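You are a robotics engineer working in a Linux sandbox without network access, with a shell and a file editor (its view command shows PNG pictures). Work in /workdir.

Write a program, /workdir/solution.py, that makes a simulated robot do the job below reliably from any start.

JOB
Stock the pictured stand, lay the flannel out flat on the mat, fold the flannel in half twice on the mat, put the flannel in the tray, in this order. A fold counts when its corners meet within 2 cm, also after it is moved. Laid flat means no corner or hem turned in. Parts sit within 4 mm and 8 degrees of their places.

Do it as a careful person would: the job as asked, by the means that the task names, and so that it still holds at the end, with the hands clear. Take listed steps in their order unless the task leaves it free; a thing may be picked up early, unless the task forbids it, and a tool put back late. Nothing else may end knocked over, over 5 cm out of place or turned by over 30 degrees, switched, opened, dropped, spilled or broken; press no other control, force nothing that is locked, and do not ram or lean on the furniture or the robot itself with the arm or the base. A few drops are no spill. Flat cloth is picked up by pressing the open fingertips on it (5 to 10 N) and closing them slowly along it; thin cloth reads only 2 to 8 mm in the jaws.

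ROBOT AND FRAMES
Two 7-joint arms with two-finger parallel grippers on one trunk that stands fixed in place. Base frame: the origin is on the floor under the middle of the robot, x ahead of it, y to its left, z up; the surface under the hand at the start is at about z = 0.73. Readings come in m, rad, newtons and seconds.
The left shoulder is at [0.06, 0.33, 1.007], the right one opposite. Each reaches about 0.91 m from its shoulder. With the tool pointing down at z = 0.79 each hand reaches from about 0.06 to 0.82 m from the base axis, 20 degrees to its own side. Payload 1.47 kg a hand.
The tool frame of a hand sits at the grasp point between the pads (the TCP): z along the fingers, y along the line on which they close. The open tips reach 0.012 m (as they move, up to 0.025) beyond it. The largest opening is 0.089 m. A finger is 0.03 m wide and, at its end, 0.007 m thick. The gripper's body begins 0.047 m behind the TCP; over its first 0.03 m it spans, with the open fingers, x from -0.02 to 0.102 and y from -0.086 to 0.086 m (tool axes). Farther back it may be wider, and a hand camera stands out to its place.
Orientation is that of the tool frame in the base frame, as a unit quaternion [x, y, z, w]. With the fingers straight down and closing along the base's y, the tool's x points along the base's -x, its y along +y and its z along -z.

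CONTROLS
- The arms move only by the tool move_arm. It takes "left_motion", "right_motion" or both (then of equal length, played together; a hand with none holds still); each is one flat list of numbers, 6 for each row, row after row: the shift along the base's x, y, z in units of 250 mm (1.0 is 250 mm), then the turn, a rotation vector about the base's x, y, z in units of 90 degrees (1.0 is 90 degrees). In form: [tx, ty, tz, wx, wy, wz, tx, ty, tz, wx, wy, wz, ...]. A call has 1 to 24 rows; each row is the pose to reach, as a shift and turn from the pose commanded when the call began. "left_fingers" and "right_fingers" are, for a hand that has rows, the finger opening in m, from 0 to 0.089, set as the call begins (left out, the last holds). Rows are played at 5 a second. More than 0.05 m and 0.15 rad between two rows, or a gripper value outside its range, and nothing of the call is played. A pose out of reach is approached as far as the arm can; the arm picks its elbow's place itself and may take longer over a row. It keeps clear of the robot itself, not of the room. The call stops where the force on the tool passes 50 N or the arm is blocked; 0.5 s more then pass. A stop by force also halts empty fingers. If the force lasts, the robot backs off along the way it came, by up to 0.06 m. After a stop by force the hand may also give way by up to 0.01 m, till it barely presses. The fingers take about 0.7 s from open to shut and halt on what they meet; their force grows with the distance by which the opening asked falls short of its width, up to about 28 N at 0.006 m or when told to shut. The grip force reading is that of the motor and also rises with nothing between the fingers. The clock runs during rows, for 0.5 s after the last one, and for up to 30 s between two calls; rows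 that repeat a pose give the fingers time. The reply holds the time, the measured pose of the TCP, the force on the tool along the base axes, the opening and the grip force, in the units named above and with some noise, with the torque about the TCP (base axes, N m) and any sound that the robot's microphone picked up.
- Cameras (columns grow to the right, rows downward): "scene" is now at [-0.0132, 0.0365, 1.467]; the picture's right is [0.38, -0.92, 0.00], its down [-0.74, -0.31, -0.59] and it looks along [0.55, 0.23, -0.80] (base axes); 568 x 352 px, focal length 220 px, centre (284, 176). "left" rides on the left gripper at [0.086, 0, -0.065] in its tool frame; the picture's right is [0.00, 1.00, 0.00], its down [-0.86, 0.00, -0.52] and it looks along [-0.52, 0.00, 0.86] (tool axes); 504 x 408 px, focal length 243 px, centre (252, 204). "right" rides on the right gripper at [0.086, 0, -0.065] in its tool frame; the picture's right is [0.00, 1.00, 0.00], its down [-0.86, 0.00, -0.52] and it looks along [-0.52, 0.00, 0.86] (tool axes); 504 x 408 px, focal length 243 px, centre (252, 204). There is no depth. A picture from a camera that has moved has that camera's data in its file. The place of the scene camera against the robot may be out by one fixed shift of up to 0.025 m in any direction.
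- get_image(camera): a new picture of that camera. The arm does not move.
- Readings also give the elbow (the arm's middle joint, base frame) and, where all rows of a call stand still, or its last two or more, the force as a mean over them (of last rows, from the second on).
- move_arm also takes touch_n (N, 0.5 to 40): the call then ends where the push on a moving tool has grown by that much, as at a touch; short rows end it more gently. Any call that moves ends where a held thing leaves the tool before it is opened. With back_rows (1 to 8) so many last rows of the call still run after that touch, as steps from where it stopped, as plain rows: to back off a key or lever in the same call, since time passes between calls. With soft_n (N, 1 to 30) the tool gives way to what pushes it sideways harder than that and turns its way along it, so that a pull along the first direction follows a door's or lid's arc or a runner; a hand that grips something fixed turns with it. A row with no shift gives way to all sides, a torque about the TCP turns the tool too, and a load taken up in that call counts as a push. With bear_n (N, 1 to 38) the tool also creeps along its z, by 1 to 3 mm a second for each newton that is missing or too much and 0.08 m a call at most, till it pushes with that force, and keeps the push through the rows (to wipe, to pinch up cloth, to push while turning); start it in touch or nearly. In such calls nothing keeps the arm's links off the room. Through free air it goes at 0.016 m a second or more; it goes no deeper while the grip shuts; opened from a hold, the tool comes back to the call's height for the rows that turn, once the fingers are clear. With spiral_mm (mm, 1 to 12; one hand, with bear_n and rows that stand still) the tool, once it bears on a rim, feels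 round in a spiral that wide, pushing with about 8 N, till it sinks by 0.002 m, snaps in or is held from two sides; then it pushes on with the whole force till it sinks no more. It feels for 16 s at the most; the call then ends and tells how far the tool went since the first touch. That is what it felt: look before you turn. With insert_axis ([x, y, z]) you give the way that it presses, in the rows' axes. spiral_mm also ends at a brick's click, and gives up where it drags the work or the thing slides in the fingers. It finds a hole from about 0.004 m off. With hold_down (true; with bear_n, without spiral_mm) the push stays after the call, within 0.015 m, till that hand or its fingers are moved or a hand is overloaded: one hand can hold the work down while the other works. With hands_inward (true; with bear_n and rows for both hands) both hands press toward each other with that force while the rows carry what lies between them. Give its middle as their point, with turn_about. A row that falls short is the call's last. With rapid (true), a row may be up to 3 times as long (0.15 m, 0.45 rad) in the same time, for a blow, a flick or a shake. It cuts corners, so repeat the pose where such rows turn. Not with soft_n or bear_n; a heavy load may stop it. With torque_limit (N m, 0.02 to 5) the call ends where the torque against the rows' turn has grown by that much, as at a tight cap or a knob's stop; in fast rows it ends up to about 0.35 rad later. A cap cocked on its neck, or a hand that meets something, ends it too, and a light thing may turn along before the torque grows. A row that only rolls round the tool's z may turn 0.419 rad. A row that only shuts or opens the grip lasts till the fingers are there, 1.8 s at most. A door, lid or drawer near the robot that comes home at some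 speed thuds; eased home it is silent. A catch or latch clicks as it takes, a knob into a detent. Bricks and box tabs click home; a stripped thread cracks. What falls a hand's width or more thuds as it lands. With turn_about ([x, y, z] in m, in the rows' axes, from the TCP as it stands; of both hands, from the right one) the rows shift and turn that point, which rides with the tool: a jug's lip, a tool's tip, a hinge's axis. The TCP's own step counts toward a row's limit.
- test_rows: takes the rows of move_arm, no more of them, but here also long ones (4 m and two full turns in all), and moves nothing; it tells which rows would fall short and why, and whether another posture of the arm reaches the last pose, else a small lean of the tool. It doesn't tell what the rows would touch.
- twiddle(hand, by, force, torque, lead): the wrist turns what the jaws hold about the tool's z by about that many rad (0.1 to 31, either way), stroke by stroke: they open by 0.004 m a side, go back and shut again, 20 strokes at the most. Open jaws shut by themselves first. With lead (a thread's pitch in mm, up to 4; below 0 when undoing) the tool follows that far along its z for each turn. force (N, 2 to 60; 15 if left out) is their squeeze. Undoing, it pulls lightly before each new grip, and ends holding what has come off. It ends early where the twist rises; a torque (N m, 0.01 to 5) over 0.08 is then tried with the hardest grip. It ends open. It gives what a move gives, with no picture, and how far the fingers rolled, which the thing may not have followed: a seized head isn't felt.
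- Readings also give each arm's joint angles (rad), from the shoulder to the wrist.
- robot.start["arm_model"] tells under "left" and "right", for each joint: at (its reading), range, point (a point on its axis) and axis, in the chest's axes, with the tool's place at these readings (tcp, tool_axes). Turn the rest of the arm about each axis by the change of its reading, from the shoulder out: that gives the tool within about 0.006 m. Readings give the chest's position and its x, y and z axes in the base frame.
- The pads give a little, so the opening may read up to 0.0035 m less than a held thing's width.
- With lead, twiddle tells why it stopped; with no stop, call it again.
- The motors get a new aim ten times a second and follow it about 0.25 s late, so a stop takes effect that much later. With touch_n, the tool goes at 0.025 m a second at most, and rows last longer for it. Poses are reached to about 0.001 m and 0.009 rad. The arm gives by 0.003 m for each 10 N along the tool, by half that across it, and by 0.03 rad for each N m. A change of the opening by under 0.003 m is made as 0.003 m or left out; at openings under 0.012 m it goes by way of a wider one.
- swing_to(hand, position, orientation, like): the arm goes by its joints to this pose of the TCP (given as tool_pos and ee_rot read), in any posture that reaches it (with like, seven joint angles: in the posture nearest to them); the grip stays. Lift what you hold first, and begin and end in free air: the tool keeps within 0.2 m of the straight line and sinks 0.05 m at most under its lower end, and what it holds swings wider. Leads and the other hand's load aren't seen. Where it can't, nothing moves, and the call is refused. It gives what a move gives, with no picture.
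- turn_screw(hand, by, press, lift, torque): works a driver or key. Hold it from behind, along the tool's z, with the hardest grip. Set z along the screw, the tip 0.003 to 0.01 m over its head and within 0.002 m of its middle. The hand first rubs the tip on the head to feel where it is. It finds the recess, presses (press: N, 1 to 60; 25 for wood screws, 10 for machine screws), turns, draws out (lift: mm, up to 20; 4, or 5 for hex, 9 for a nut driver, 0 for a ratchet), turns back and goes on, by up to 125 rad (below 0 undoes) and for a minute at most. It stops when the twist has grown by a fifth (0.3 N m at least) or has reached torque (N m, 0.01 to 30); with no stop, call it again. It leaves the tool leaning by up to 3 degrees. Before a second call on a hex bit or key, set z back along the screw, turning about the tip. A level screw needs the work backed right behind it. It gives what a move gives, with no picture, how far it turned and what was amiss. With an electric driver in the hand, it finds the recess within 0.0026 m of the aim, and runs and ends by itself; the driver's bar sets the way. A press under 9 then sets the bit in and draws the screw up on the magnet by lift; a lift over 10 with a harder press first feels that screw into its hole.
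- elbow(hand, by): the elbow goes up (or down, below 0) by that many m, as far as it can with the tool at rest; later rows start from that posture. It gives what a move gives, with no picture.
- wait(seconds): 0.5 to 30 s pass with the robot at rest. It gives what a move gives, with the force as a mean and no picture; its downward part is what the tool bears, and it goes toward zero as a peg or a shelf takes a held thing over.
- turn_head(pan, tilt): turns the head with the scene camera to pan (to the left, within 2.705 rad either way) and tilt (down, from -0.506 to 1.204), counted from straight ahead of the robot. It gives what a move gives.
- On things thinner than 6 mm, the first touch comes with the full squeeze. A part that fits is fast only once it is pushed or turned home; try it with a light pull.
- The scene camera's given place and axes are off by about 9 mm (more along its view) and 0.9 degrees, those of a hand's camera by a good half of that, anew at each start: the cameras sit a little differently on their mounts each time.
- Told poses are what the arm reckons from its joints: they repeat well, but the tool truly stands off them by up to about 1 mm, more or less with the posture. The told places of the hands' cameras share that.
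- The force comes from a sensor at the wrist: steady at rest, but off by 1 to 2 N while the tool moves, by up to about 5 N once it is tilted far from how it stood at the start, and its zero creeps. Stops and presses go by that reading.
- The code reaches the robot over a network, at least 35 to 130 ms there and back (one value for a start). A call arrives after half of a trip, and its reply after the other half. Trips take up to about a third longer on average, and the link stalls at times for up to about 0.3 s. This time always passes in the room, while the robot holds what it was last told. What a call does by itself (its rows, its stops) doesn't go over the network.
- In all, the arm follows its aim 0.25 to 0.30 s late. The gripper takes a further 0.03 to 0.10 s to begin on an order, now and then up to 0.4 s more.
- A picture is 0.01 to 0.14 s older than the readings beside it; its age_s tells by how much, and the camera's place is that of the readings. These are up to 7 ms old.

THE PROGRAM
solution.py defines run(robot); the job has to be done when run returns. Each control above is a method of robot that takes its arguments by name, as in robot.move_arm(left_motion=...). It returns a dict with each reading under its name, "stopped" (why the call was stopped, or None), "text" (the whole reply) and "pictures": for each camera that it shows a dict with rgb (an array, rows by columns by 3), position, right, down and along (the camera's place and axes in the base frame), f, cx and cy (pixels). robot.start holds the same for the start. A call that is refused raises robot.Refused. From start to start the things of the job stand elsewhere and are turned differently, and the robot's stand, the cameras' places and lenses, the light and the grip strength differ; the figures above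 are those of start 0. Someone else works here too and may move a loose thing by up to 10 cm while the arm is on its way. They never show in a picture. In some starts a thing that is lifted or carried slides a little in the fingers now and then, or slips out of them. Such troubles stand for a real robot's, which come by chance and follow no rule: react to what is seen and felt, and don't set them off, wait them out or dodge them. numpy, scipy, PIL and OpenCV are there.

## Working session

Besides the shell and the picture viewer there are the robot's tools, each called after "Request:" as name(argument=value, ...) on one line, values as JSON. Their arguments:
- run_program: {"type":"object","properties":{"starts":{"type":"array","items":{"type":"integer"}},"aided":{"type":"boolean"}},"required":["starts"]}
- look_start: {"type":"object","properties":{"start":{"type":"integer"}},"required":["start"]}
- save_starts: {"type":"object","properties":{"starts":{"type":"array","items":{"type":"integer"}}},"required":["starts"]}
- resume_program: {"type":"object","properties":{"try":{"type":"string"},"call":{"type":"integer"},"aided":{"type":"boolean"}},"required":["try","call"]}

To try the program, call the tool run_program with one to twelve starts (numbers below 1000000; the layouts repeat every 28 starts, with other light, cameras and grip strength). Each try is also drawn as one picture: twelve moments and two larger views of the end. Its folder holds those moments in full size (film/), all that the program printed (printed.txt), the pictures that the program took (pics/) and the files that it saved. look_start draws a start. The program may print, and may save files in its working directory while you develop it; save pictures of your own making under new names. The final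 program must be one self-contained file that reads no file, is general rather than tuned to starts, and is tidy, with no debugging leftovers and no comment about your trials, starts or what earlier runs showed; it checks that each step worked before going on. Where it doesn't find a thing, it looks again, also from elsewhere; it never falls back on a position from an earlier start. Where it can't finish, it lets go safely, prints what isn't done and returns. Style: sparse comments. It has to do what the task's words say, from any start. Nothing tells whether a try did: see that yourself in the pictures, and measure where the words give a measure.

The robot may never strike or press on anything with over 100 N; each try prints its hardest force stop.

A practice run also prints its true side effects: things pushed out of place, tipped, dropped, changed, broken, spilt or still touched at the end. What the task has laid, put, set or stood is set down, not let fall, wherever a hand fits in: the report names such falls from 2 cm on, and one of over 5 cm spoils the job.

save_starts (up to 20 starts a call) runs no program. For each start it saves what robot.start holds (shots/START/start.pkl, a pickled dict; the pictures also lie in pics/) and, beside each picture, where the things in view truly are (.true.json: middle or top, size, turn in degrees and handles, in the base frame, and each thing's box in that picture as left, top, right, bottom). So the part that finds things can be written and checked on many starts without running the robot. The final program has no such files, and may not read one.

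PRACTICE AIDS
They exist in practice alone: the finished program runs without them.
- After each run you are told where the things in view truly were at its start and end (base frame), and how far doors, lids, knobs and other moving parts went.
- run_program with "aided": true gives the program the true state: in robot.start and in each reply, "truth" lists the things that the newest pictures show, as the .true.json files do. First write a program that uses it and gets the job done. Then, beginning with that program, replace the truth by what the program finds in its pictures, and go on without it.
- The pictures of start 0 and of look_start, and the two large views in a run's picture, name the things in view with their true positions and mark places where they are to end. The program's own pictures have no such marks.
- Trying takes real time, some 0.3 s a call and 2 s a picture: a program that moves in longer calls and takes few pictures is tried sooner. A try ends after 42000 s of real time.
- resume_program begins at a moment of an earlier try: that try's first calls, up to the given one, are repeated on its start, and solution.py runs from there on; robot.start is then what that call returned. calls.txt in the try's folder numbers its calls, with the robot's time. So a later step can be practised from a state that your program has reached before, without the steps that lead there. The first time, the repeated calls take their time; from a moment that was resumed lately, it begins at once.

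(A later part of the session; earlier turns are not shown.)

Request:
run_program(starts=[645,647,648,649,651,654,655,657,659,663,666,670], aided=true)

```text
start 645: the program ran to its end; ended at 775 s after 516 calls; force stops 0; side effects: none; picture: runs/086_start645/film.png
truly, at the start (base frame, m): polishing stand middle [0.599, 0.567, 0.751], turned 71.0 degrees; wax tin middle [0.383, 0.609, 0.756], turned 141.0 degrees; buffing block middle [0.365, 0.518, 0.759], turned -33.0 degrees; rouge bar middle [0.282, 0.482, 0.767], turned 13.0 degrees; wax tin lid middle [0.297, 0.602, 0.745], turned -105.0 degrees; flannel middle [0.48, 0.206, 0.754], its own corners [[0.367, 0.249, 0.739], [0.41, 0.187, 0.731], [0.529, 0.117, 0.736], [0.544, 0.308, 0.732]], 19% lying open; mat top [0.45, 0.195, 0.73], turned -90.0 degrees; cloth tray top [0.414, -0.075, 0.734], turned -67.0 degrees; tray middle [0.414, -0.075, 0.741], turned -67.0 degrees; polishing board middle [0.428, 0.519, 0.735], turned -95.0 degrees; leaflet middle [0.816, 0.274, 0.863], turned -79.0 degrees
truly, at the end (base frame, m): polishing stand middle [0.559, 0.528, 0.751], turned 71.0 degrees; wax tin middle [0.54, 0.474, 0.764], turned 136.0 degrees; buffing block middle [0.562, 0.536, 0.767], turned -109.0 degrees; rouge bar middle [0.581, 0.593, 0.775], turned 71.0 degrees; wax tin lid middle [0.54, 0.474, 0.779], turned -98.0 degrees; flannel middle [0.414, -0.117, 0.738], its own corners [[0.489, -0.198, 0.742], [0.49, -0.194, 0.744], [0.486, -0.201, 0.743], [0.488, -0.195, 0.74]], 26% lying open; mat top [0.45, 0.195, 0.73], turned -90.0 degrees; cloth tray top [0.416, -0.115, 0.734], turned -91.0 degrees; polishing board middle [0.428, 0.519, 0.735], turned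 -95.0 degrees; tray middle [0.416, -0.115, 0.741], turned -91.0 degrees
stocked t=246
flat 2.403 g2.2 g2.9 u86.1/s11.9/b3,34 sl-0.0  2301 o0.72 z5,32,7,1 >0 t=354
flat 2.601 g2.5 g2.5 u68.2/s12.9/b16,8 sl0.0  2103 o0.87 z1,5,12,2 >0 t=425
flat 2.223 g2.9 g2.9 u3.6/s6.8/b2,4 sl6.8  1230 o1.00 z10,11,11,1 >0 t=499
flat 0.201 g2.9 g2.9 u7.0/s-7.5/b6,6 sl-12.3 c4.5 c2.5  2103 o1.00 z1,5,10,1 >1 t=590
fold1 g2.5,2.5 170,343 f.975 P4,12 far2,-11 near4,-2 z1,6,1,1 >2 t=642
fold2 g3.6 g4.7 hang123,124,130,122 S11.2 173,174 f.971 A13 x3,0,-1,-10 y-4,0,-1,-4 z9,8,6,6 >3 t=713
stow g4.0,5.0 hang136,141,146,144 B6.5 174,172 f.970 A8 x-4,0,-1,-2 y-7,0,-4,-1 z13,14,12,10 >4 t=773
end t=775

start 647: the program ran to its end; ended at 900 s after 597 calls; force stops 0; side effects: none; picture: runs/086_start647/film.png
truly, at the start (base frame, m): polishing stand middle [0.585, 0.549, 0.751], turned 44.0 degrees; wax tin middle [0.429, 0.473, 0.756], turned -113.0 degrees; buffing block middle [0.282, 0.49, 0.759], turned 106.0 degrees; wax tin lid middle [0.31, 0.637, 0.745], turned 153.0 degrees; flannel middle [0.464, 0.219, 0.754], its own corners [[0.339, 0.212, 0.735], [0.4, 0.179, 0.731], [0.556, 0.175, 0.731], [0.456, 0.347, 0.731]], 21% lying open; mat top [0.45, 0.195, 0.73], turned -90.0 degrees; cloth tray top [0.372, -0.139, 0.734], turned -96.0 degrees; polishing board middle [0.441, 0.546, 0.735], turned -87.0 degrees; tray middle [0.372, -0.139, 0.741], turned -96.0 degrees; leaflet middle [0.692, 0.118, 0.863], turned -96.0 degrees
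truly, at the end (base frame, m): polishing stand middle [0.573, 0.591, 0.751], turned 62.0 degrees; buffing block middle [0.578, 0.599, 0.767], turned 62.0 degrees; rouge bar middle [0.605, 0.651, 0.775], turned 62.0 degrees; wax tin lid middle [0.545, 0.542, 0.779], turned 155.0 degrees; flannel middle [0.367, -0.149, 0.737], its own corners [[0.449, -0.228, 0.735], [0.456, -0.218, 0.738], [0.436, -0.231, 0.752], [0.442, -0.23, 0.735]], 26% lying open; mat top [0.45, 0.195, 0.73], turned -90.0 degrees; cloth tray top [0.371, -0.148, 0.734], turned -92.0 degrees; tray middle [0.371, -0.148, 0.741], turned -92.0 degrees; polishing board middle [0.442, 0.546, 0.735], turned -87.0 degrees
stocked t=237
flat 2.403 g1.9 g2.9 u63.5/s-40.7/b12,9 sl0.0  2301 o0.80 z1,10,1,5 >0 t=378
flat 1.521 g2.9 g2.9 u3.5/s6.4/b1,3 sl6.4  3210 o0.99 z2,12,10,1 >0 t=450
flat 0.210 g2.9 g2.9 u7.2/s-5.8/b6,6 sl-10.3 c7.2 c8.2  2103 o1.00 z8,1,1,1 >0 t=533
flat -0.03 g2.9 u9.2/s-6.2/b8,5 sl-13.4 c7.4 c8.2  2103 o1.00 z8,2,1,1 >0 t=591
flat -0.03 g2.9 u9.5/s-6.6/b8,6 sl-16.0 c7.3 c9.6  2103 o1.00 z8,1,1,1 >0 t=649
flat 0.603 g2.9 u7.3/s-6.3/b7,6 sl-17.5 c6.0 c8.0  2103 o1.00 z8,1,1,1 >1 t=706
fold1 g2.4,2.4 171,345 f.980 P5,12 far0,-7 near2,-5 z12,2,9,8 >2 t=763
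fold2 g3.6 g4.3 hang129,150,142,133 S20.7 173,180 f.959 A23 x-14,0,-7,-22 y-10,0,-1,-8 z16,5,1,3 >3 t=838
stow g3.6,4.1 hang128,152,148,148 B12.8 173,178 f.939 A28 x-20,0,-7,-14 y-13,0,-10,-12 z22,8,5,5 >4 t=898
end t=900

start 648: the program ran to its end; ended at 793 s after 521 calls; force stops 0; side effects: none; picture: runs/086_start648/film.png
truly, at the start (base frame, m): polishing stand middle [0.652, 0.615, 0.75], turned -10.0 degrees; wax tin middle [0.503, 0.517, 0.756], turned 178.0 degrees; buffing block middle [0.394, 0.469, 0.754], turned 103.0 degrees; rouge bar middle [0.299, 0.497, 0.757], turned 88.0 degrees; wax tin lid middle [0.302, 0.628, 0.743], turned -114.0 degrees; flannel middle [0.486, 0.227, 0.749], its own corners [[0.355, 0.25, 0.731], [0.403, 0.199, 0.731], [0.561, 0.151, 0.731], [0.536, 0.344, 0.732]], 27% lying open; mat top [0.5, 0.245, 0.73], turned -90.0 degrees; cloth tray top [0.496, -0.038, 0.734], turned -96.0 degrees; polishing board middle [0.475, 0.595, 0.735], turned -89.0 degrees; tray middle [0.496, -0.038, 0.741], turned -96.0 degrees
truly, at the end (base frame, m): polishing stand middle [0.554, 0.619, 0.751], turned -9.0 degrees; buffing block middle [0.564, 0.618, 0.767], turned 171.0 degrees; rouge bar middle [0.621, 0.608, 0.775], turned 81.0 degrees; wax tin lid middle [0.499, 0.628, 0.779], turned -121.0 degrees; flannel middle [0.494, -0.076, 0.737], its own corners [[0.58, -0.153, 0.74], [0.569, -0.158, 0.735], [0.565, -0.158, 0.744], [0.581, -0.141, 0.742]], 27% lying open; mat top [0.5, 0.245, 0.73], turned -90.0 degrees; cloth tray top [0.497, -0.075, 0.734], turned -90.0 degrees; polishing board middle [0.476, 0.595, 0.735], turned -89.0 degrees; tray middle [0.497, -0.075, 0.741], turned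 -90.0 degrees
stocked t=246
flat 3.203 g1.8 g2.8 u19.7/s0.1/b15,5 sl0.1  2301 o0.99 z1,1,1,9 >0 t=362
flat 1.601 g2.8 u15.1/s-2.5/b12,4 sl-2.5  2301 o0.99 z1,1,1,9 >0 t=404
flat 1.001 g2.8 u16.9/s-4.4/b11,4 sl-6.1  2301 o0.99 z1,1,1,9 >0 t=447
flat 1.101 g2.8 g3.2 u2.6/s-1.5/b1,4 sl-5.7  2103 o1.00 z1,0,14,15 >0 t=523
flat 0.303 g2.8 g2.1 u6.8/s1.4/b6,3 sl-2.6 c3.7 c0.6  2301 o0.99 z1,1,16,4 >1 t=602
fold1 g2.4,2.4 170,343 f.977 P8,10 far5,-9 near1,-7 z3,1,1,5 >2 t=654
fold2 g3.8 g4.9 hang118,128,131,120 S17.8 171,176 f.969 A20 x-3,0,1,-16 y-7,0,-4,-11 z9,6,2,1 >3 t=732
stow g3.5,3.8 hang137,155,160,151 B8.3 171,179 f.956 A23 x-16,0,-1,-12 y-17,0,-12,-17 z14,12,10,5 >4 t=790
end t=793

start 649: the program ran to its end; ended at 1122 s after 694 calls; force stops 0; side effects: none; picture: runs/086_start649/film.png
truly, at the start (base frame, m): polishing stand middle [0.535, 0.43, 0.751], turned -170.0 degrees; buffing block middle [0.313, 0.527, 0.759], turned -60.0 degrees; rouge bar middle [0.378, 0.465, 0.767], turned 94.0 degrees; wax tin lid middle [0.324, 0.616, 0.745], turned 105.0 degrees; flannel middle [0.459, 0.189, 0.75], its own corners [[0.328, 0.223, 0.74], [0.369, 0.171, 0.731], [0.485, 0.108, 0.731], [0.504, 0.307, 0.731]], 28% lying open; mat top [0.45, 0.195, 0.73], turned -90.0 degrees; cloth tray top [0.404, -0.158, 0.734], turned -117.0 degrees; polishing board middle [0.444, 0.544, 0.735], turned -96.0 degrees; tray middle [0.404, -0.158, 0.741], turned -117.0 degrees
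truly, at the end (base frame, m): polishing stand middle [0.521, 0.465, 0.751], turned 175.0 degrees; buffing block middle [0.512, 0.466, 0.767], turned -5.0 degrees; rouge bar middle [0.454, 0.471, 0.775], turned 85.0 degrees; wax tin lid middle [0.576, 0.461, 0.779], turned 106.0 degrees; flannel middle [0.423, 0.215, 0.731], its own corners [[0.589, 0.384, 0.732], [0.591, 0.05, 0.732], [0.255, 0.046, 0.737], [0.254, 0.376, 0.731]], 100% lying open; mat top [0.45, 0.195, 0.73], turned -90.0 degrees; cloth tray top [0.404, -0.179, 0.734], turned -114.0 degrees; tray middle [0.404, -0.179, 0.741], turned -114.0 degrees; leaflet middle [0.811, 0.295, 0.863], turned -109.0 degrees; polishing board middle [0.445, 0.544, 0.735], turned -96.0 degrees
stocked t=217
flat 2.603 g1.9 g2.5 u12.4/s-11.5/b5,7 sl-8.0  2301 o0.98 z1,1,1,4 >0 t=309
flat 0.101 g2.5 g3.1 u-2.9/s-0.1/b1,3 sl-5.7 c10.8  2103 o0.98 z1,10,8,13 >0 t=376
flat 0.003 g2.8 g1.9 u5.5/s-1.9/b4,5 sl-5.9  2301 o1.00 z1,3,10,2 >0 t=442
flat 0.401 g2.8 u6.0/s-1.9/b4,4 sl-6.0  2301 o1.00 z1,3,3,2 >0 t=481
flat 0.801 g3.1 g2.8 u14.0/s1.4/b9,5 sl-2.9  2103 o0.99 z1,16,18,3 >0 t=552
flat 0.930 g2.5 g2.8 u0.5/s-0.5/b4,3 sl-2.5 c3.2 c1.0  2301 o1.00 z1,1,10,1 >1 t=625
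fold1 g2.5,2.5 172,340 f.982 P4,4 far0,-3 near-2,-1 z7,5,1,4 >2 t=674
fold2 g4.3 g5.3 hang138,140,143,136 S11.3 173,175 f.983 A13 x-1,0,-1,-11 y-4,0,0,-4 z10,7,4,1 >3 t=746
stow El9.6 g4.3,5.9 hang135,146,151,148 B8.7 184,175 f.940 A19 x-15,0,-1,-3 y-10,0,-2,0 z16,13,8,5 >0 t=818
flat TOP 1.323 g2.8 g4.3 u249.2/s-19.8/b16,-4 sl-0.0  0023 o0.36 z9,9,10,9 >0 t=900
flat TOP 2.530 g2.5 g2.8 u167.3/s86.6/b15,14 sl0.0  1022 o0.67 z6,18,10,10 >0 t=975
flat 1.221 g3.1 g3.1 u2.7/s-3.6/b3,8 sl-3.6 c19.1  0123 o1.00 z5,12,7,21 >0 t=1044
end t=1122

start 651: the program ran to its end; ended at 844 s after 558 calls; force stops 0; side effects: none; picture: runs/086_start651/film.png
truly, at the start (base frame, m): polishing stand middle [0.51, 0.739, 0.751], turned 68.0 degrees; wax tin middle [0.3, 0.522, 0.753], turned -128.0 degrees; buffing block middle [0.368, 0.649, 0.759], turned 68.0 degrees; rouge bar middle [0.317, 0.787, 0.741], turned -180.0 degrees; wax tin lid middle [0.258, 0.658, 0.745], turned -88.0 degrees; flannel middle [0.499, 0.252, 0.748], its own corners [[0.363, 0.293, 0.731], [0.414, 0.239, 0.731], [0.568, 0.157, 0.731], [0.559, 0.377, 0.731]], 32% lying open; mat top [0.45, 0.295, 0.73], turned -90.0 degrees; cloth tray top [0.398, -0.06, 0.734], turned -72.0 degrees; tray middle [0.398, -0.06, 0.741], turned -72.0 degrees
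truly, at the end (base frame, m): polishing stand middle [0.502, 0.658, 0.751], turned 68.0 degrees; buffing block middle [0.505, 0.667, 0.767], turned 68.0 degrees; wax tin lid middle [0.482, 0.605, 0.779], turned -81.0 degrees; flannel middle [0.398, -0.062, 0.737], its own corners [[0.491, -0.125, 0.739], [0.487, -0.129, 0.738], [0.483, -0.132, 0.745], [0.494, -0.122, 0.739]], 27% lying open; mat top [0.45, 0.295, 0.73], turned -90.0 degrees; cloth tray top [0.395, -0.059, 0.734], turned -83.0 degrees; tray middle [0.395, -0.059, 0.741], turned -83.0 degrees; polishing board middle [0.425, 0.64, 0.735], turned -90.0 degrees
stocked t=334
flat 3.303 g3.6 g2.7 u40.3/s4.4/b5,36 sl-0.0  2301 o0.91 z1,1,21,1 >0 t=439
flat 0.903 g2.1 g2.7 u17.9/s-14.3/b3,25 sl-8.0  2301 o0.97 z1,1,7,1 >0 t=507
flat 2.701 g1.7 g12.0 u0.3/s1.0/b6,5 sl-4.6 c10.1  2103 o1.00 z1,22,1,5 >0 t=576
flat 1.003 g2.7 g2.1 u1.3/s-2.1/b2,4 sl-5.3 c3.7 c0.9  2301 o1.00 z1,5,11,1 >1 t=660
fold1 g2.3,2.3 172,342 f.983 P3,5 far1,-2 near1,-5 z3,1,1,1 >2 t=710
fold2 g4.0 g5.3 hang138,143,142,133 S16.4 173,175 f.983 A17 x-2,0,-6,-16 y-2,0,2,-7 z7,3,3,3 >3 t=786
stow g4.4,6.1 hang140,154,152,148 B10.5 176,173 f.957 A16 x-11,0,-3,-7 y-10,0,-3,-7 z15,9,9,8 >4 t=841
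end t=844

start 654: the program ran to its end; ended at 1115 s after 678 calls; force stops 0; side effects: none; picture: runs/086_start654/film.png
truly, at the start (base frame, m): polishing stand middle [0.649, 0.664, 0.751], turned -50.0 degrees; wax tin middle [0.44, 0.584, 0.756], turned 99.0 degrees; buffing block middle [0.335, 0.614, 0.759], turned 164.0 degrees; rouge bar middle [0.5, 0.61, 0.767], turned 114.0 degrees; wax tin lid middle [0.339, 0.526, 0.741], turned 52.0 degrees; flannel middle [0.562, 0.304, 0.749], its own corners [[0.438, 0.369, 0.746], [0.483, 0.309, 0.731], [0.604, 0.194, 0.731], [0.647, 0.417, 0.731]], 30% lying open; mat top [0.5, 0.295, 0.73], turned -90.0 degrees; cloth tray top [0.469, -0.051, 0.734], turned -75.0 degrees; tray middle [0.469, -0.051, 0.741], turned -75.0 degrees; polishing board middle [0.487, 0.654, 0.735], turned -85.0 degrees; leaflet middle [0.801, 0.177, 0.863], turned -103.0 degrees
truly, at the end (base frame, m): polishing stand middle [0.609, 0.656, 0.751], turned -63.0 degrees; buffing block middle [0.612, 0.648, 0.767], turned 117.0 degrees; rouge bar middle [0.64, 0.596, 0.775], turned 118.0 degrees; wax tin lid middle [0.582, 0.705, 0.779], turned 51.0 degrees; flannel middle [0.476, -0.05, 0.737], its own corners [[0.559, -0.122, 0.74], [0.569, -0.111, 0.736], [0.573, -0.114, 0.738], [0.573, -0.108, 0.739]], 27% lying open; mat top [0.5, 0.295, 0.73], turned -90.0 degrees; cloth tray top [0.468, -0.051, 0.734], turned -85.0 degrees; tray middle [0.468, -0.051, 0.741], turned -85.0 degrees; polishing board middle [0.487, 0.654, 0.735], turned -85.0 degrees
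stocked t=215
flat 6.7 g4.1 u202.4/s11.5/b20,16 sl0.0  3012 o0.39 z1,-10,1,1 >0 t=314
flat 3.523 g4.3 g2.8 u55.7/s4.7/b3,3 sl-0.0  0321 o0.85 z1,11,13,19 >0 t=390
flat -3.12 g2.0 u57.2/s4.3/b4,19 sl-0.0  0321 o0.85 z1,11,14,18 >0 t=429
flat -2.21 g4.1 g2.4 u46.5/s-9.5/b13,7 sl-0.0  0123 o0.86 z1,11,1,1 >0 t=499
flat 3.732 g2.8 g2.8 u32.2/s-16.5/b0,23 sl-8.0  0321 o0.93 z1,11,6,1 >0 t=569
flat 0.823 g2.8 g2.0 u5.0/s-9.4/b0,9 sl-13.6 c5.3 c0.2  0321 o0.97 z1,12,7,1 >1 t=656
fold1 g2.4,2.8 170,348 f.966 P5,16 far3,-16 near4,3 z1,1,1,3 >2 t=714
fold2 g2.8 182,326 f.879 P5,10 far3,-9 near4,2 z2,1,1,3 >0 t=754
flat TOP -1.01 g2.8 g2.8 u35.9/s2.9/b1,4 sl13.6  3012 o0.90 z1,7,3,4 >0 t=822
flat -5.32 g2.8 g2.0 u2.3/s1.2/b1,6 sl-8.3 c3.1 c3.2  0321 o1.00 z1,13,3,1 >1 t=914
fold1 g2.4,2.4 172,340 f.978 P3,5 far2,-2 near5,-2 z3,1,1,2 >2 t=968
fold2 g3.6 g4.8 hang137,140,145,137 S14.8 173,173 f.973 A14 x2,0,1,-11 y0,0,1,-3 z4,3,1,1 >3 t=1043
stow Er12.7 g4.1,4.1 hang132,150,153,152 B8.3 175,174 f.959 A20 x-14,0,0,-4 y-14,0,-6,-3 z10,9,8,6 >4 t=1113
end t=1115

start 655: the program ran to its end; ended at 795 s after 533 calls; force stops 0; side effects: none; picture: runs/086_start655/film.png
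truly, at the start (base frame, m): polishing stand middle [0.487, 0.755, 0.75], turned -57.0 degrees; wax tin middle [0.304, 0.59, 0.756], turned 176.0 degrees; buffing block middle [0.504, 0.59, 0.759], turned 116.0 degrees; rouge bar middle [0.262, 0.78, 0.741], turned 178.0 degrees; wax tin lid middle [0.326, 0.724, 0.745], turned 113.0 degrees; flannel middle [0.538, 0.326, 0.753], its own corners [[0.417, 0.348, 0.745], [0.468, 0.295, 0.731], [0.631, 0.266, 0.731], [0.558, 0.435, 0.735]], 19% lying open; mat top [0.45, 0.295, 0.73], turned -90.0 degrees; cloth tray top [0.47, 0.021, 0.734], turned -80.0 degrees; tray middle [0.47, 0.021, 0.741], turned -80.0 degrees
truly, at the end (base frame, m): polishing stand middle [0.483, 0.711, 0.751], turned -11.0 degrees; wax tin middle [0.428, 0.722, 0.764], turned -179.0 degrees; buffing block middle [0.491, 0.709, 0.767], turned 169.0 degrees; wax tin lid middle [0.428, 0.722, 0.779], turned 117.0 degrees; flannel middle [0.466, -0.017, 0.737], its own corners [[0.55, -0.092, 0.738], [0.549, -0.09, 0.735], [0.543, -0.099, 0.74], [0.549, -0.094, 0.742]], 26% lying open; mat top [0.45, 0.295, 0.73], turned -90.0 degrees; cloth tray top [0.47, -0.017, 0.734], turned -90.0 degrees; polishing board middle [0.425, 0.641, 0.735], turned -90.0 degrees; tray middle [0.47, -0.017, 0.741], turned -90.0 degrees
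stocked t=303
flat 6.2 g0.0 g1.6 u263.5/s-71.0/b0,24 sl0.0  2302 o0.21 z1,6,7,1 >0 t=389
flat 2.203 g2.1 g3.6 u55.1/s-9.9/b8,21 sl0.0  2301 o0.90 z1,-4,1,10 >0 t=464
flat 1.910 g2.9 g2.9 u-0.2/s-4.3/b3,2 sl-4.3 c9.3  2103 o0.98 z7,8,2,11 >0 t=534
flat 1.130 g2.9 g2.3 u-2.0/s-3.4/b2,2 sl-6.4 c6.2 c1.8  2301 o0.99 z1,4,12,5 >1 t=610
fold1 g2.3,2.3 173,343 f.975 P4,11 far4,-1 near5,-8 z2,1,1,7 >2 t=661
fold2 g3.6 g4.7 hang126,135,139,126 S20.0 174,177 f.976 A24 x-4,0,-5,-22 y-3,0,0,-9 z6,6,1,1 >3 t=735
stow g3.9,4.4 hang136,144,150,150 B6.6 174,170 f.975 A12 x-6,0,1,0 y-5,0,2,4 z10,12,8,5 >4 t=793
end t=795

start 657: the program ran to its end; ended at 1194 s after 718 calls; force stops 0; side effects: none; picture: runs/086_start657/film.png
truly, at the start (base frame, m): polishing stand middle [0.549, 0.441, 0.751], turned 107.0 degrees; wax tin middle [0.515, 0.638, 0.753], turned -19.0 degrees; rouge bar middle [0.374, 0.539, 0.767], turned 128.0 degrees; wax tin lid middle [0.396, 0.459, 0.745], turned -48.0 degrees; flannel middle [0.498, 0.21, 0.749], its own corners [[0.377, 0.275, 0.745], [0.407, 0.194, 0.731], [0.537, 0.125, 0.731], [0.553, 0.316, 0.731]], 26% lying open; mat top [0.45, 0.195, 0.73], turned -90.0 degrees; cloth tray top [0.4, -0.177, 0.734], turned -92.0 degrees; polishing board middle [0.422, 0.534, 0.735], turned -97.0 degrees; leaflet middle [0.716, 0.101, 0.863], turned -95.0 degrees; tray middle [0.4, -0.177, 0.741], turned -92.0 degrees
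truly, at the end (base frame, m): polishing stand middle [0.51, 0.502, 0.751], turned 130.0 degrees; buffing block middle [0.504, 0.508, 0.767], turned 131.0 degrees; rouge bar middle [0.465, 0.553, 0.775], turned 130.0 degrees; wax tin lid middle [0.545, 0.459, 0.779], turned -53.0 degrees; flannel middle [0.391, -0.182, 0.738], its own corners [[0.471, -0.261, 0.735], [0.465, -0.261, 0.735], [0.465, -0.263, 0.745], [0.472, -0.259, 0.742]], 26% lying open; mat top [0.45, 0.195, 0.73], turned -90.0 degrees; cloth tray top [0.4, -0.177, 0.734], turned -92.0 degrees; tray middle [0.4, -0.177, 0.741], turned -92.0 degrees; polishing board middle [0.422, 0.534, 0.735], turned -97.0 degrees
stocked t=291
flat 3.003 g1.7 g2.9 u13.5/s-11.3/b7,6 sl-8.0  2301 o0.98 z1,1,1,5 >0 t=413
flat 0.301 g2.9 u15.5/s-12.8/b7,6 sl-13.6  2301 o0.97 z1,1,1,5 >0 t=456
flat 0.901 g2.9 g2.9 u34.3/s-0.5/b0,3 sl-13.6  2103 o0.91 z2,11,4,13 >0 t=532
flat -2.23 g2.9 g2.9 u1.0/s1.3/b1,9 sl10.8  1230 o1.00 z10,7,9,1 >0 t=606
flat 0.030 g2.3 g2.3 u11.1/s-7.0/b10,8 sl-14.6 c8.1 c7.2  2301 o1.00 z4,1,1,11 >0 t=680
flat 0.401 g2.9 u9.4/s-8.3/b7,9 sl-18.2 c8.7 c6.0  2301 o1.00 z4,1,1,10 >1 t=740
fold1 g2.3,2.3 173,343 f.973 P12,12 far-3,-10 near7,6 z9,4,3,10 >2 t=797
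fold2 g3.5 g4.1 193,238 f.834 P13,14 far-8,-11 near8,7 z10,7,3,11 >0 t=852
flat TOP -1.02 g2.3 g2.3 u38.2/s4.4/b-3,4 sl18.2  3210 o0.88 z11,13,4,13 >0 t=922
flat -0.30 g2.0 g2.0 u4.5/s-6.4/b4,7 sl-19.2 c4.5 c5.8  2301 o1.00 z1,1,1,6 >1 t=1004
fold1 g2.3,2.3 171,344 f.978 P4,11 far3,0 near10,5 z3,1,3,4 >2 t=1057
fold2 g4.1 g5.2 hang147,151,148,134 S19.3 174,175 f.966 A19 x-1,0,-2,-18 y1,0,1,-6 z6,4,1,1 >3 t=1136
end t=1194

start 659: the program ran to its end; ended at 654 s after 431 calls; force stops 0; side effects: none; picture: runs/086_start659/film.png
truly, at the start (base frame, m): polishing stand middle [0.6, 0.54, 0.751], turned 39.0 degrees; wax tin middle [0.442, 0.63, 0.756], turned -46.0 degrees; buffing block middle [0.331, 0.449, 0.755], turned 58.0 degrees; rouge bar middle [0.363, 0.568, 0.767], turned 170.0 degrees; wax tin lid middle [0.422, 0.529, 0.745], turned -180.0 degrees; flannel middle [0.496, 0.233, 0.753], its own corners [[0.376, 0.248, 0.744], [0.426, 0.195, 0.731], [0.583, 0.183, 0.731], [0.514, 0.351, 0.731]], 19% lying open; mat top [0.45, 0.195, 0.73], turned -90.0 degrees; cloth tray top [0.368, -0.178, 0.734], turned -97.0 degrees; polishing board middle [0.437, 0.55, 0.735], turned -105.0 degrees; leaflet middle [0.775, 0.096, 0.863], turned -79.0 degrees; tray middle [0.368, -0.178, 0.741], turned -97.0 degrees
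truly, at the end (base frame, m): polishing stand middle [0.569, 0.536, 0.751], turned 63.0 degrees; wax tin middle [0.542, 0.486, 0.764], turned -43.0 degrees; buffing block middle [0.573, 0.544, 0.767], turned 63.0 degrees; rouge bar middle [0.6, 0.596, 0.775], turned 152.0 degrees; wax tin lid middle [0.542, 0.486, 0.779], turned -177.0 degrees; flannel middle [0.365, -0.178, 0.738], its own corners [[0.444, -0.26, 0.737], [0.44, -0.257, 0.735], [0.438, -0.263, 0.74], [0.447, -0.253, 0.739]], 27% lying open; mat top [0.45, 0.195, 0.73], turned -90.0 degrees; cloth tray top [0.368, -0.178, 0.734], turned -97.0 degrees; tray middle [0.368, -0.178, 0.741], turned -97.0 degrees; polishing board middle [0.437, 0.55, 0.735], turned -105.0 degrees
stocked t=199
flat 2.303 g1.6 g2.7 u82.9/s59.9/b24,20 sl0.0  2301 o0.86 z1,14,1,8 >0 t=317
flat 1.301 g2.7 g2.7 u4.0/s-3.2/b2,4 sl-3.2 c8.4  2103 o1.00 z1,10,9,11 >0 t=389
flat 0.203 g2.7 g2.7 u-1.0/s0.4/b-1,4 sl-1.9 c3.2 c0.3  2301 o0.99 z1,14,12,3 >1 t=472
fold1 g2.3,2.3 173,340 f.979 P2,7 far1,-1 near2,-2 z3,1,1,7 >2 t=521
fold2 g3.9 g5.5 hang127,132,130,120 S14.9 173,175 f.971 A16 x-1,0,-4,-15 y-2,0,-2,-5 z7,3,2,1 >3 t=594
stow g4.3,5.5 hang138,152,152,148 B9.0 174,176 f.976 A13 x-9,0,-3,-7 y-10,0,-7,-4 z10,9,7,5 >4 t=652
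end t=654

start 663: the program ran to its end; ended at 1144 s after 680 calls; force stops 0; side effects: purple cloth is still touched; picture: runs/086_start663/film.png
truly, at the start (base frame, m): polishing stand middle [0.572, 0.571, 0.751], turned 75.0 degrees; wax tin middle [0.44, 0.709, 0.756], turned 8.0 degrees; buffing block middle [0.39, 0.601, 0.759], turned -10.0 degrees; rouge bar middle [0.29, 0.55, 0.767], turned 152.0 degrees; wax tin lid middle [0.276, 0.694, 0.745], turned 57.0 degrees; flannel middle [0.528, 0.27, 0.754], its own corners [[0.41, 0.323, 0.735], [0.451, 0.264, 0.731], [0.589, 0.185, 0.731], [0.602, 0.365, 0.731]], 20% lying open; mat top [0.45, 0.295, 0.73], turned -90.0 degrees; cloth tray top [0.406, 0.061, 0.734], turned -92.0 degrees; tray middle [0.406, 0.061, 0.741], turned -92.0 degrees; leaflet middle [0.781, 0.188, 0.863], turned -101.0 degrees
truly, at the end (base frame, m): polishing stand middle [0.555, 0.608, 0.751], turned 75.0 degrees; buffing block middle [0.558, 0.617, 0.767], turned 75.0 degrees; rouge bar middle [0.573, 0.673, 0.775], turned 165.0 degrees; wax tin lid middle [0.54, 0.553, 0.779], turned 54.0 degrees; flannel middle [0.442, 0.295, 0.733], its own corners [[0.608, 0.21, 0.731], [0.275, 0.239, 0.731], [0.272, 0.224, 0.731], [0.608, 0.208, 0.732]], 49% lying open; mat top [0.45, 0.295, 0.73], turned -90.0 degrees; cloth tray top [0.406, 0.02, 0.734], turned -89.0 degrees; leaflet middle [0.781, 0.188, 0.863], turned -101.0 degrees; tray middle [0.406, 0.02, 0.741], turned -89.0 degrees; polishing board middle [0.432, 0.623, 0.735], turned -87.0 degrees
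stocked t=244
flat 6.201 g2.0 u253.7/s45.9/b18,28 sl0.0  3012 o0.28 z2,1,1,1 >0 t=325
flat 6.802 g3.5 g2.5 u165.6/s78.5/b-1,30 sl0.0  3022 o0.55 z3,1,13,13 >0 t=410
flat 6.3 g2.7 u81.4/s39.6/b18,13 sl0.0  3012 o0.81 z14,10,1,13 >0 t=454
flat 2.401 g2.7 g2.7 u84.2/s31.1/b0,6 sl0.0  3012 o0.82 z13,1,1,1 >0 t=520
flat 3.023 g2.7 g2.7 u18.6/s-16.7/b6,8 sl-8.0  0321 o0.97 z4,1,6,1 >0 t=595
flat 2.121 g2.5 g2.5 u9.5/s-10.4/b2,6 sl-13.6  0123 o0.98 z7,11,1,10 >0 t=670
flat 0.923 g2.7 g2.5 u11.5/s-6.7/b4,7 sl-16.2 c3.8 c11.3  0321 o0.99 z5,10,13,1 >0 t=754
flat -0.21 g2.7 g2.7 u11.3/s-7.8/b5,10 sl-19.1 c15.2  0123 o0.97 z6,10,1,1 >0 t=838
flat 0.332 g2.7 g2.7 u34.2/s-5.4/b2,10 sl-19.1  0321 o0.90 z31,4,4,1 >0 t=912
flat -1.23 g3.5 g6.0 u26.1/s-3.9/b1,7 sl-19.1  0321 o0.90 z4,17,16,1 >0 t=986
flat 3.201 g2.0 g2.7 u16.8/s2.5/b9,8 sl15.9 c9.6 c6.1  3012 o1.00 z1,3,10,1 >1 t=1076
fold1 g2.5,2.5 170,349 f.953 P2,15 far-1,-1 near-3,-15 z2,1,1,1 >0 t=1134
end t=1144

start 666: the program ran to its end; ended at 1304 s after 831 calls; force stops 0; side effects: none; picture: runs/086_start666/film.png
truly, at the start (base frame, m): polishing stand middle [0.606, 0.518, 0.751], turned -134.0 degrees; wax tin middle [0.446, 0.54, 0.754], turned -86.0 degrees; buffing block middle [0.292, 0.39, 0.755], turned -77.0 degrees; rouge bar middle [0.435, 0.456, 0.767], turned -171.0 degrees; wax tin lid middle [0.317, 0.488, 0.745], turned 132.0 degrees; flannel middle [0.44, 0.084, 0.749], its own corners [[0.307, 0.129, 0.734], [0.361, 0.061, 0.733], [0.498, 0.001, 0.731], [0.481, 0.194, 0.731]], 27% lying open; mat top [0.45, 0.145, 0.73], turned -90.0 degrees; cloth tray top [0.42, -0.125, 0.734], turned -101.0 degrees; leaflet middle [0.73, 0.031, 0.863], turned -97.0 degrees;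 tray middle [0.42, -0.125, 0.741], turned -101.0 degrees
truly, at the end (base frame, m): polishing stand middle [0.552, 0.474, 0.751], turned -122.0 degrees; rouge bar middle [0.516, 0.416, 0.775], turned -122.0 degrees; flannel middle [0.418, 0.146, 0.732], its own corners [[0.248, -0.02, 0.74], [0.575, -0.018, 0.748], [0.586, 0.313, 0.736], [0.266, 0.289, 0.75]], 100% lying open; mat top [0.45, 0.145, 0.73], turned -90.0 degrees; cloth tray top [0.419, -0.166, 0.734], turned -89.0 degrees; tray middle [0.419, -0.166, 0.741], turned -89.0 degrees; polishing board middle [0.469, 0.429, 0.735], turned -81.0 degrees
stocked t=403
flat 3.003 g36.1 g2.0 g3.1 u12.9/s-13.0/b7,12 sl-8.0  2301 o0.97 z1,1,1,20 >0 t=559
flat 1.701 g2.8 g2.8 u-1.4/s-1.7/b6,2 sl-7.3 c11.0  2103 o0.99 z1,1,9,13 >0 t=641
flat 0.103 g2.8 u6.2/s-1.3/b6,3 sl-6.5 c11.7  2103 o1.00 z1,1,2,13 >0 t=685
flat 0.603 g2.8 g2.5 u1.6/s-3.6/b5,2 sl-8.1 c15.6  2301 o0.98 z1,1,10,16 >0 t=767
flat 0.210 g2.5 g3.1 u27.2/s-5.1/b-2,3 sl-8.1  2103 o0.90 z1,27,11,4 >0 t=845
flat -1.01 g2.8 g1.7 u28.8/s-3.5/b1,3 sl-8.1  2103 o0.91 z1,21,6,4 >0 t=923
flat -3.23 g2.8 g2.8 u-4.8/s2.2/b-1,3 sl7.9 c4.4 c24.3  1230 o1.00 z20,10,12,3 >0 t=1007
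flat -0.01 g2.8 g2.8 u2.8/s-4.5/b12,3 sl-10.1  2103 o1.00 z13,-4,11,1 >0 t=1090
flat 0.003 g2.8 g2.8 u2.9/s-6.3/b1,3 sl-13.3 c18.0  2301 o1.00 z6,17,11,18 >0 t=1162
flat -0.01 g2.8 g2.8 u5.2/s-2.4/b8,6 sl-11.7  2103 o0.99 z16,1,13,1 >0 t=1237
end t=1304

start 670: the program ran to its end; ended at 931 s after 604 calls; force stops 0; side effects: none; picture: runs/086_start670/film.png
truly, at the start (base frame, m): polishing stand middle [0.569, 0.454, 0.751], turned 98.0 degrees; wax tin middle [0.337, 0.587, 0.756], turned 38.0 degrees; buffing block middle [0.422, 0.663, 0.755], turned 40.0 degrees; rouge bar middle [0.271, 0.437, 0.767], turned -109.0 degrees; wax tin lid middle [0.378, 0.422, 0.742], turned -107.0 degrees; flannel middle [0.528, 0.249, 0.753], its own corners [[0.407, 0.246, 0.733], [0.461, 0.222, 0.731], [0.59, 0.184, 0.74], [0.531, 0.357, 0.751]], 18% lying open; mat top [0.45, 0.195, 0.73], turned -90.0 degrees; cloth tray top [0.403, -0.143, 0.734], turned -115.0 degrees; tray middle [0.403, -0.143, 0.741], turned -115.0 degrees; polishing board middle [0.425, 0.54, 0.735], turned -90.0 degrees
truly, at the end (base frame, m): polishing stand middle [0.558, 0.53, 0.751], turned 98.0 degrees; buffing block middle [0.557, 0.538, 0.767], turned 98.0 degrees; rouge bar middle [0.549, 0.597, 0.775], turned -83.0 degrees; wax tin lid middle [0.566, 0.475, 0.779], turned -108.0 degrees; flannel middle [0.398, -0.183, 0.738], its own corners [[0.432, -0.292, 0.741], [0.428, -0.29, 0.735], [0.438, -0.284, 0.741], [0.431, -0.265, 0.738]], 27% lying open; mat top [0.45, 0.195, 0.73], turned -90.0 degrees; cloth tray top [0.404, -0.184, 0.734], turned -116.0 degrees; polishing board middle [0.425, 0.54, 0.735], turned -90.0 degrees; tray middle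 [0.404, -0.184, 0.741], turned -116.0 degrees
stocked t=285
flat 2.303 g2.0 g3.2 u87.9/s-4.8/b3,22 sl0.0  2301 o0.77 z1,4,14,14 >0 t=390
flat 2.501 g2.8 g2.8 u39.0/s5.8/b9,12 sl0.0  2103 o0.87 z8,2,1,1 >0 t=462
flat 0.901 g2.8 g2.4 u50.9/s-21.1/b3,10 sl0.0  2103 o0.84 z7,1,1,1 >0 t=523
flat 3.223 g2.8 g3.2 u19.0/s8.2/b15,3 sl8.0  1230 o0.98 z11,2,12,4 >0 t=586
flat -0.10 g2.4 g2.8 u8.7/s-3.6/b2,12 sl-9.2  2103 o0.98 z8,9,10,1 >0 t=653
flat 1.703 g2.8 g2.4 u6.0/s-8.3/b4,5 sl-14.4 c5.4 c7.2  2301 o1.00 z1,13,11,7 >1 t=736
fold1 g2.4,2.4 172,340 f.982 P11,24 far17,-17 near3,-2 z2,1,1,11 >2 t=790
fold2 g4.1 g4.3 hang119,114,126,119 S11.8 172,173 f.982 A23 x12,0,14,3 y-19,0,-16,-21 z6,4,3,1 >3 t=862
stow Er11.2 g4.1,6.4 hang133,124,137,134 B4.9 180,173 f.956 A27 x7,0,1,-3 y-19,0,-27,-25 z11,8,11,5 >4 t=928
end t=931
```

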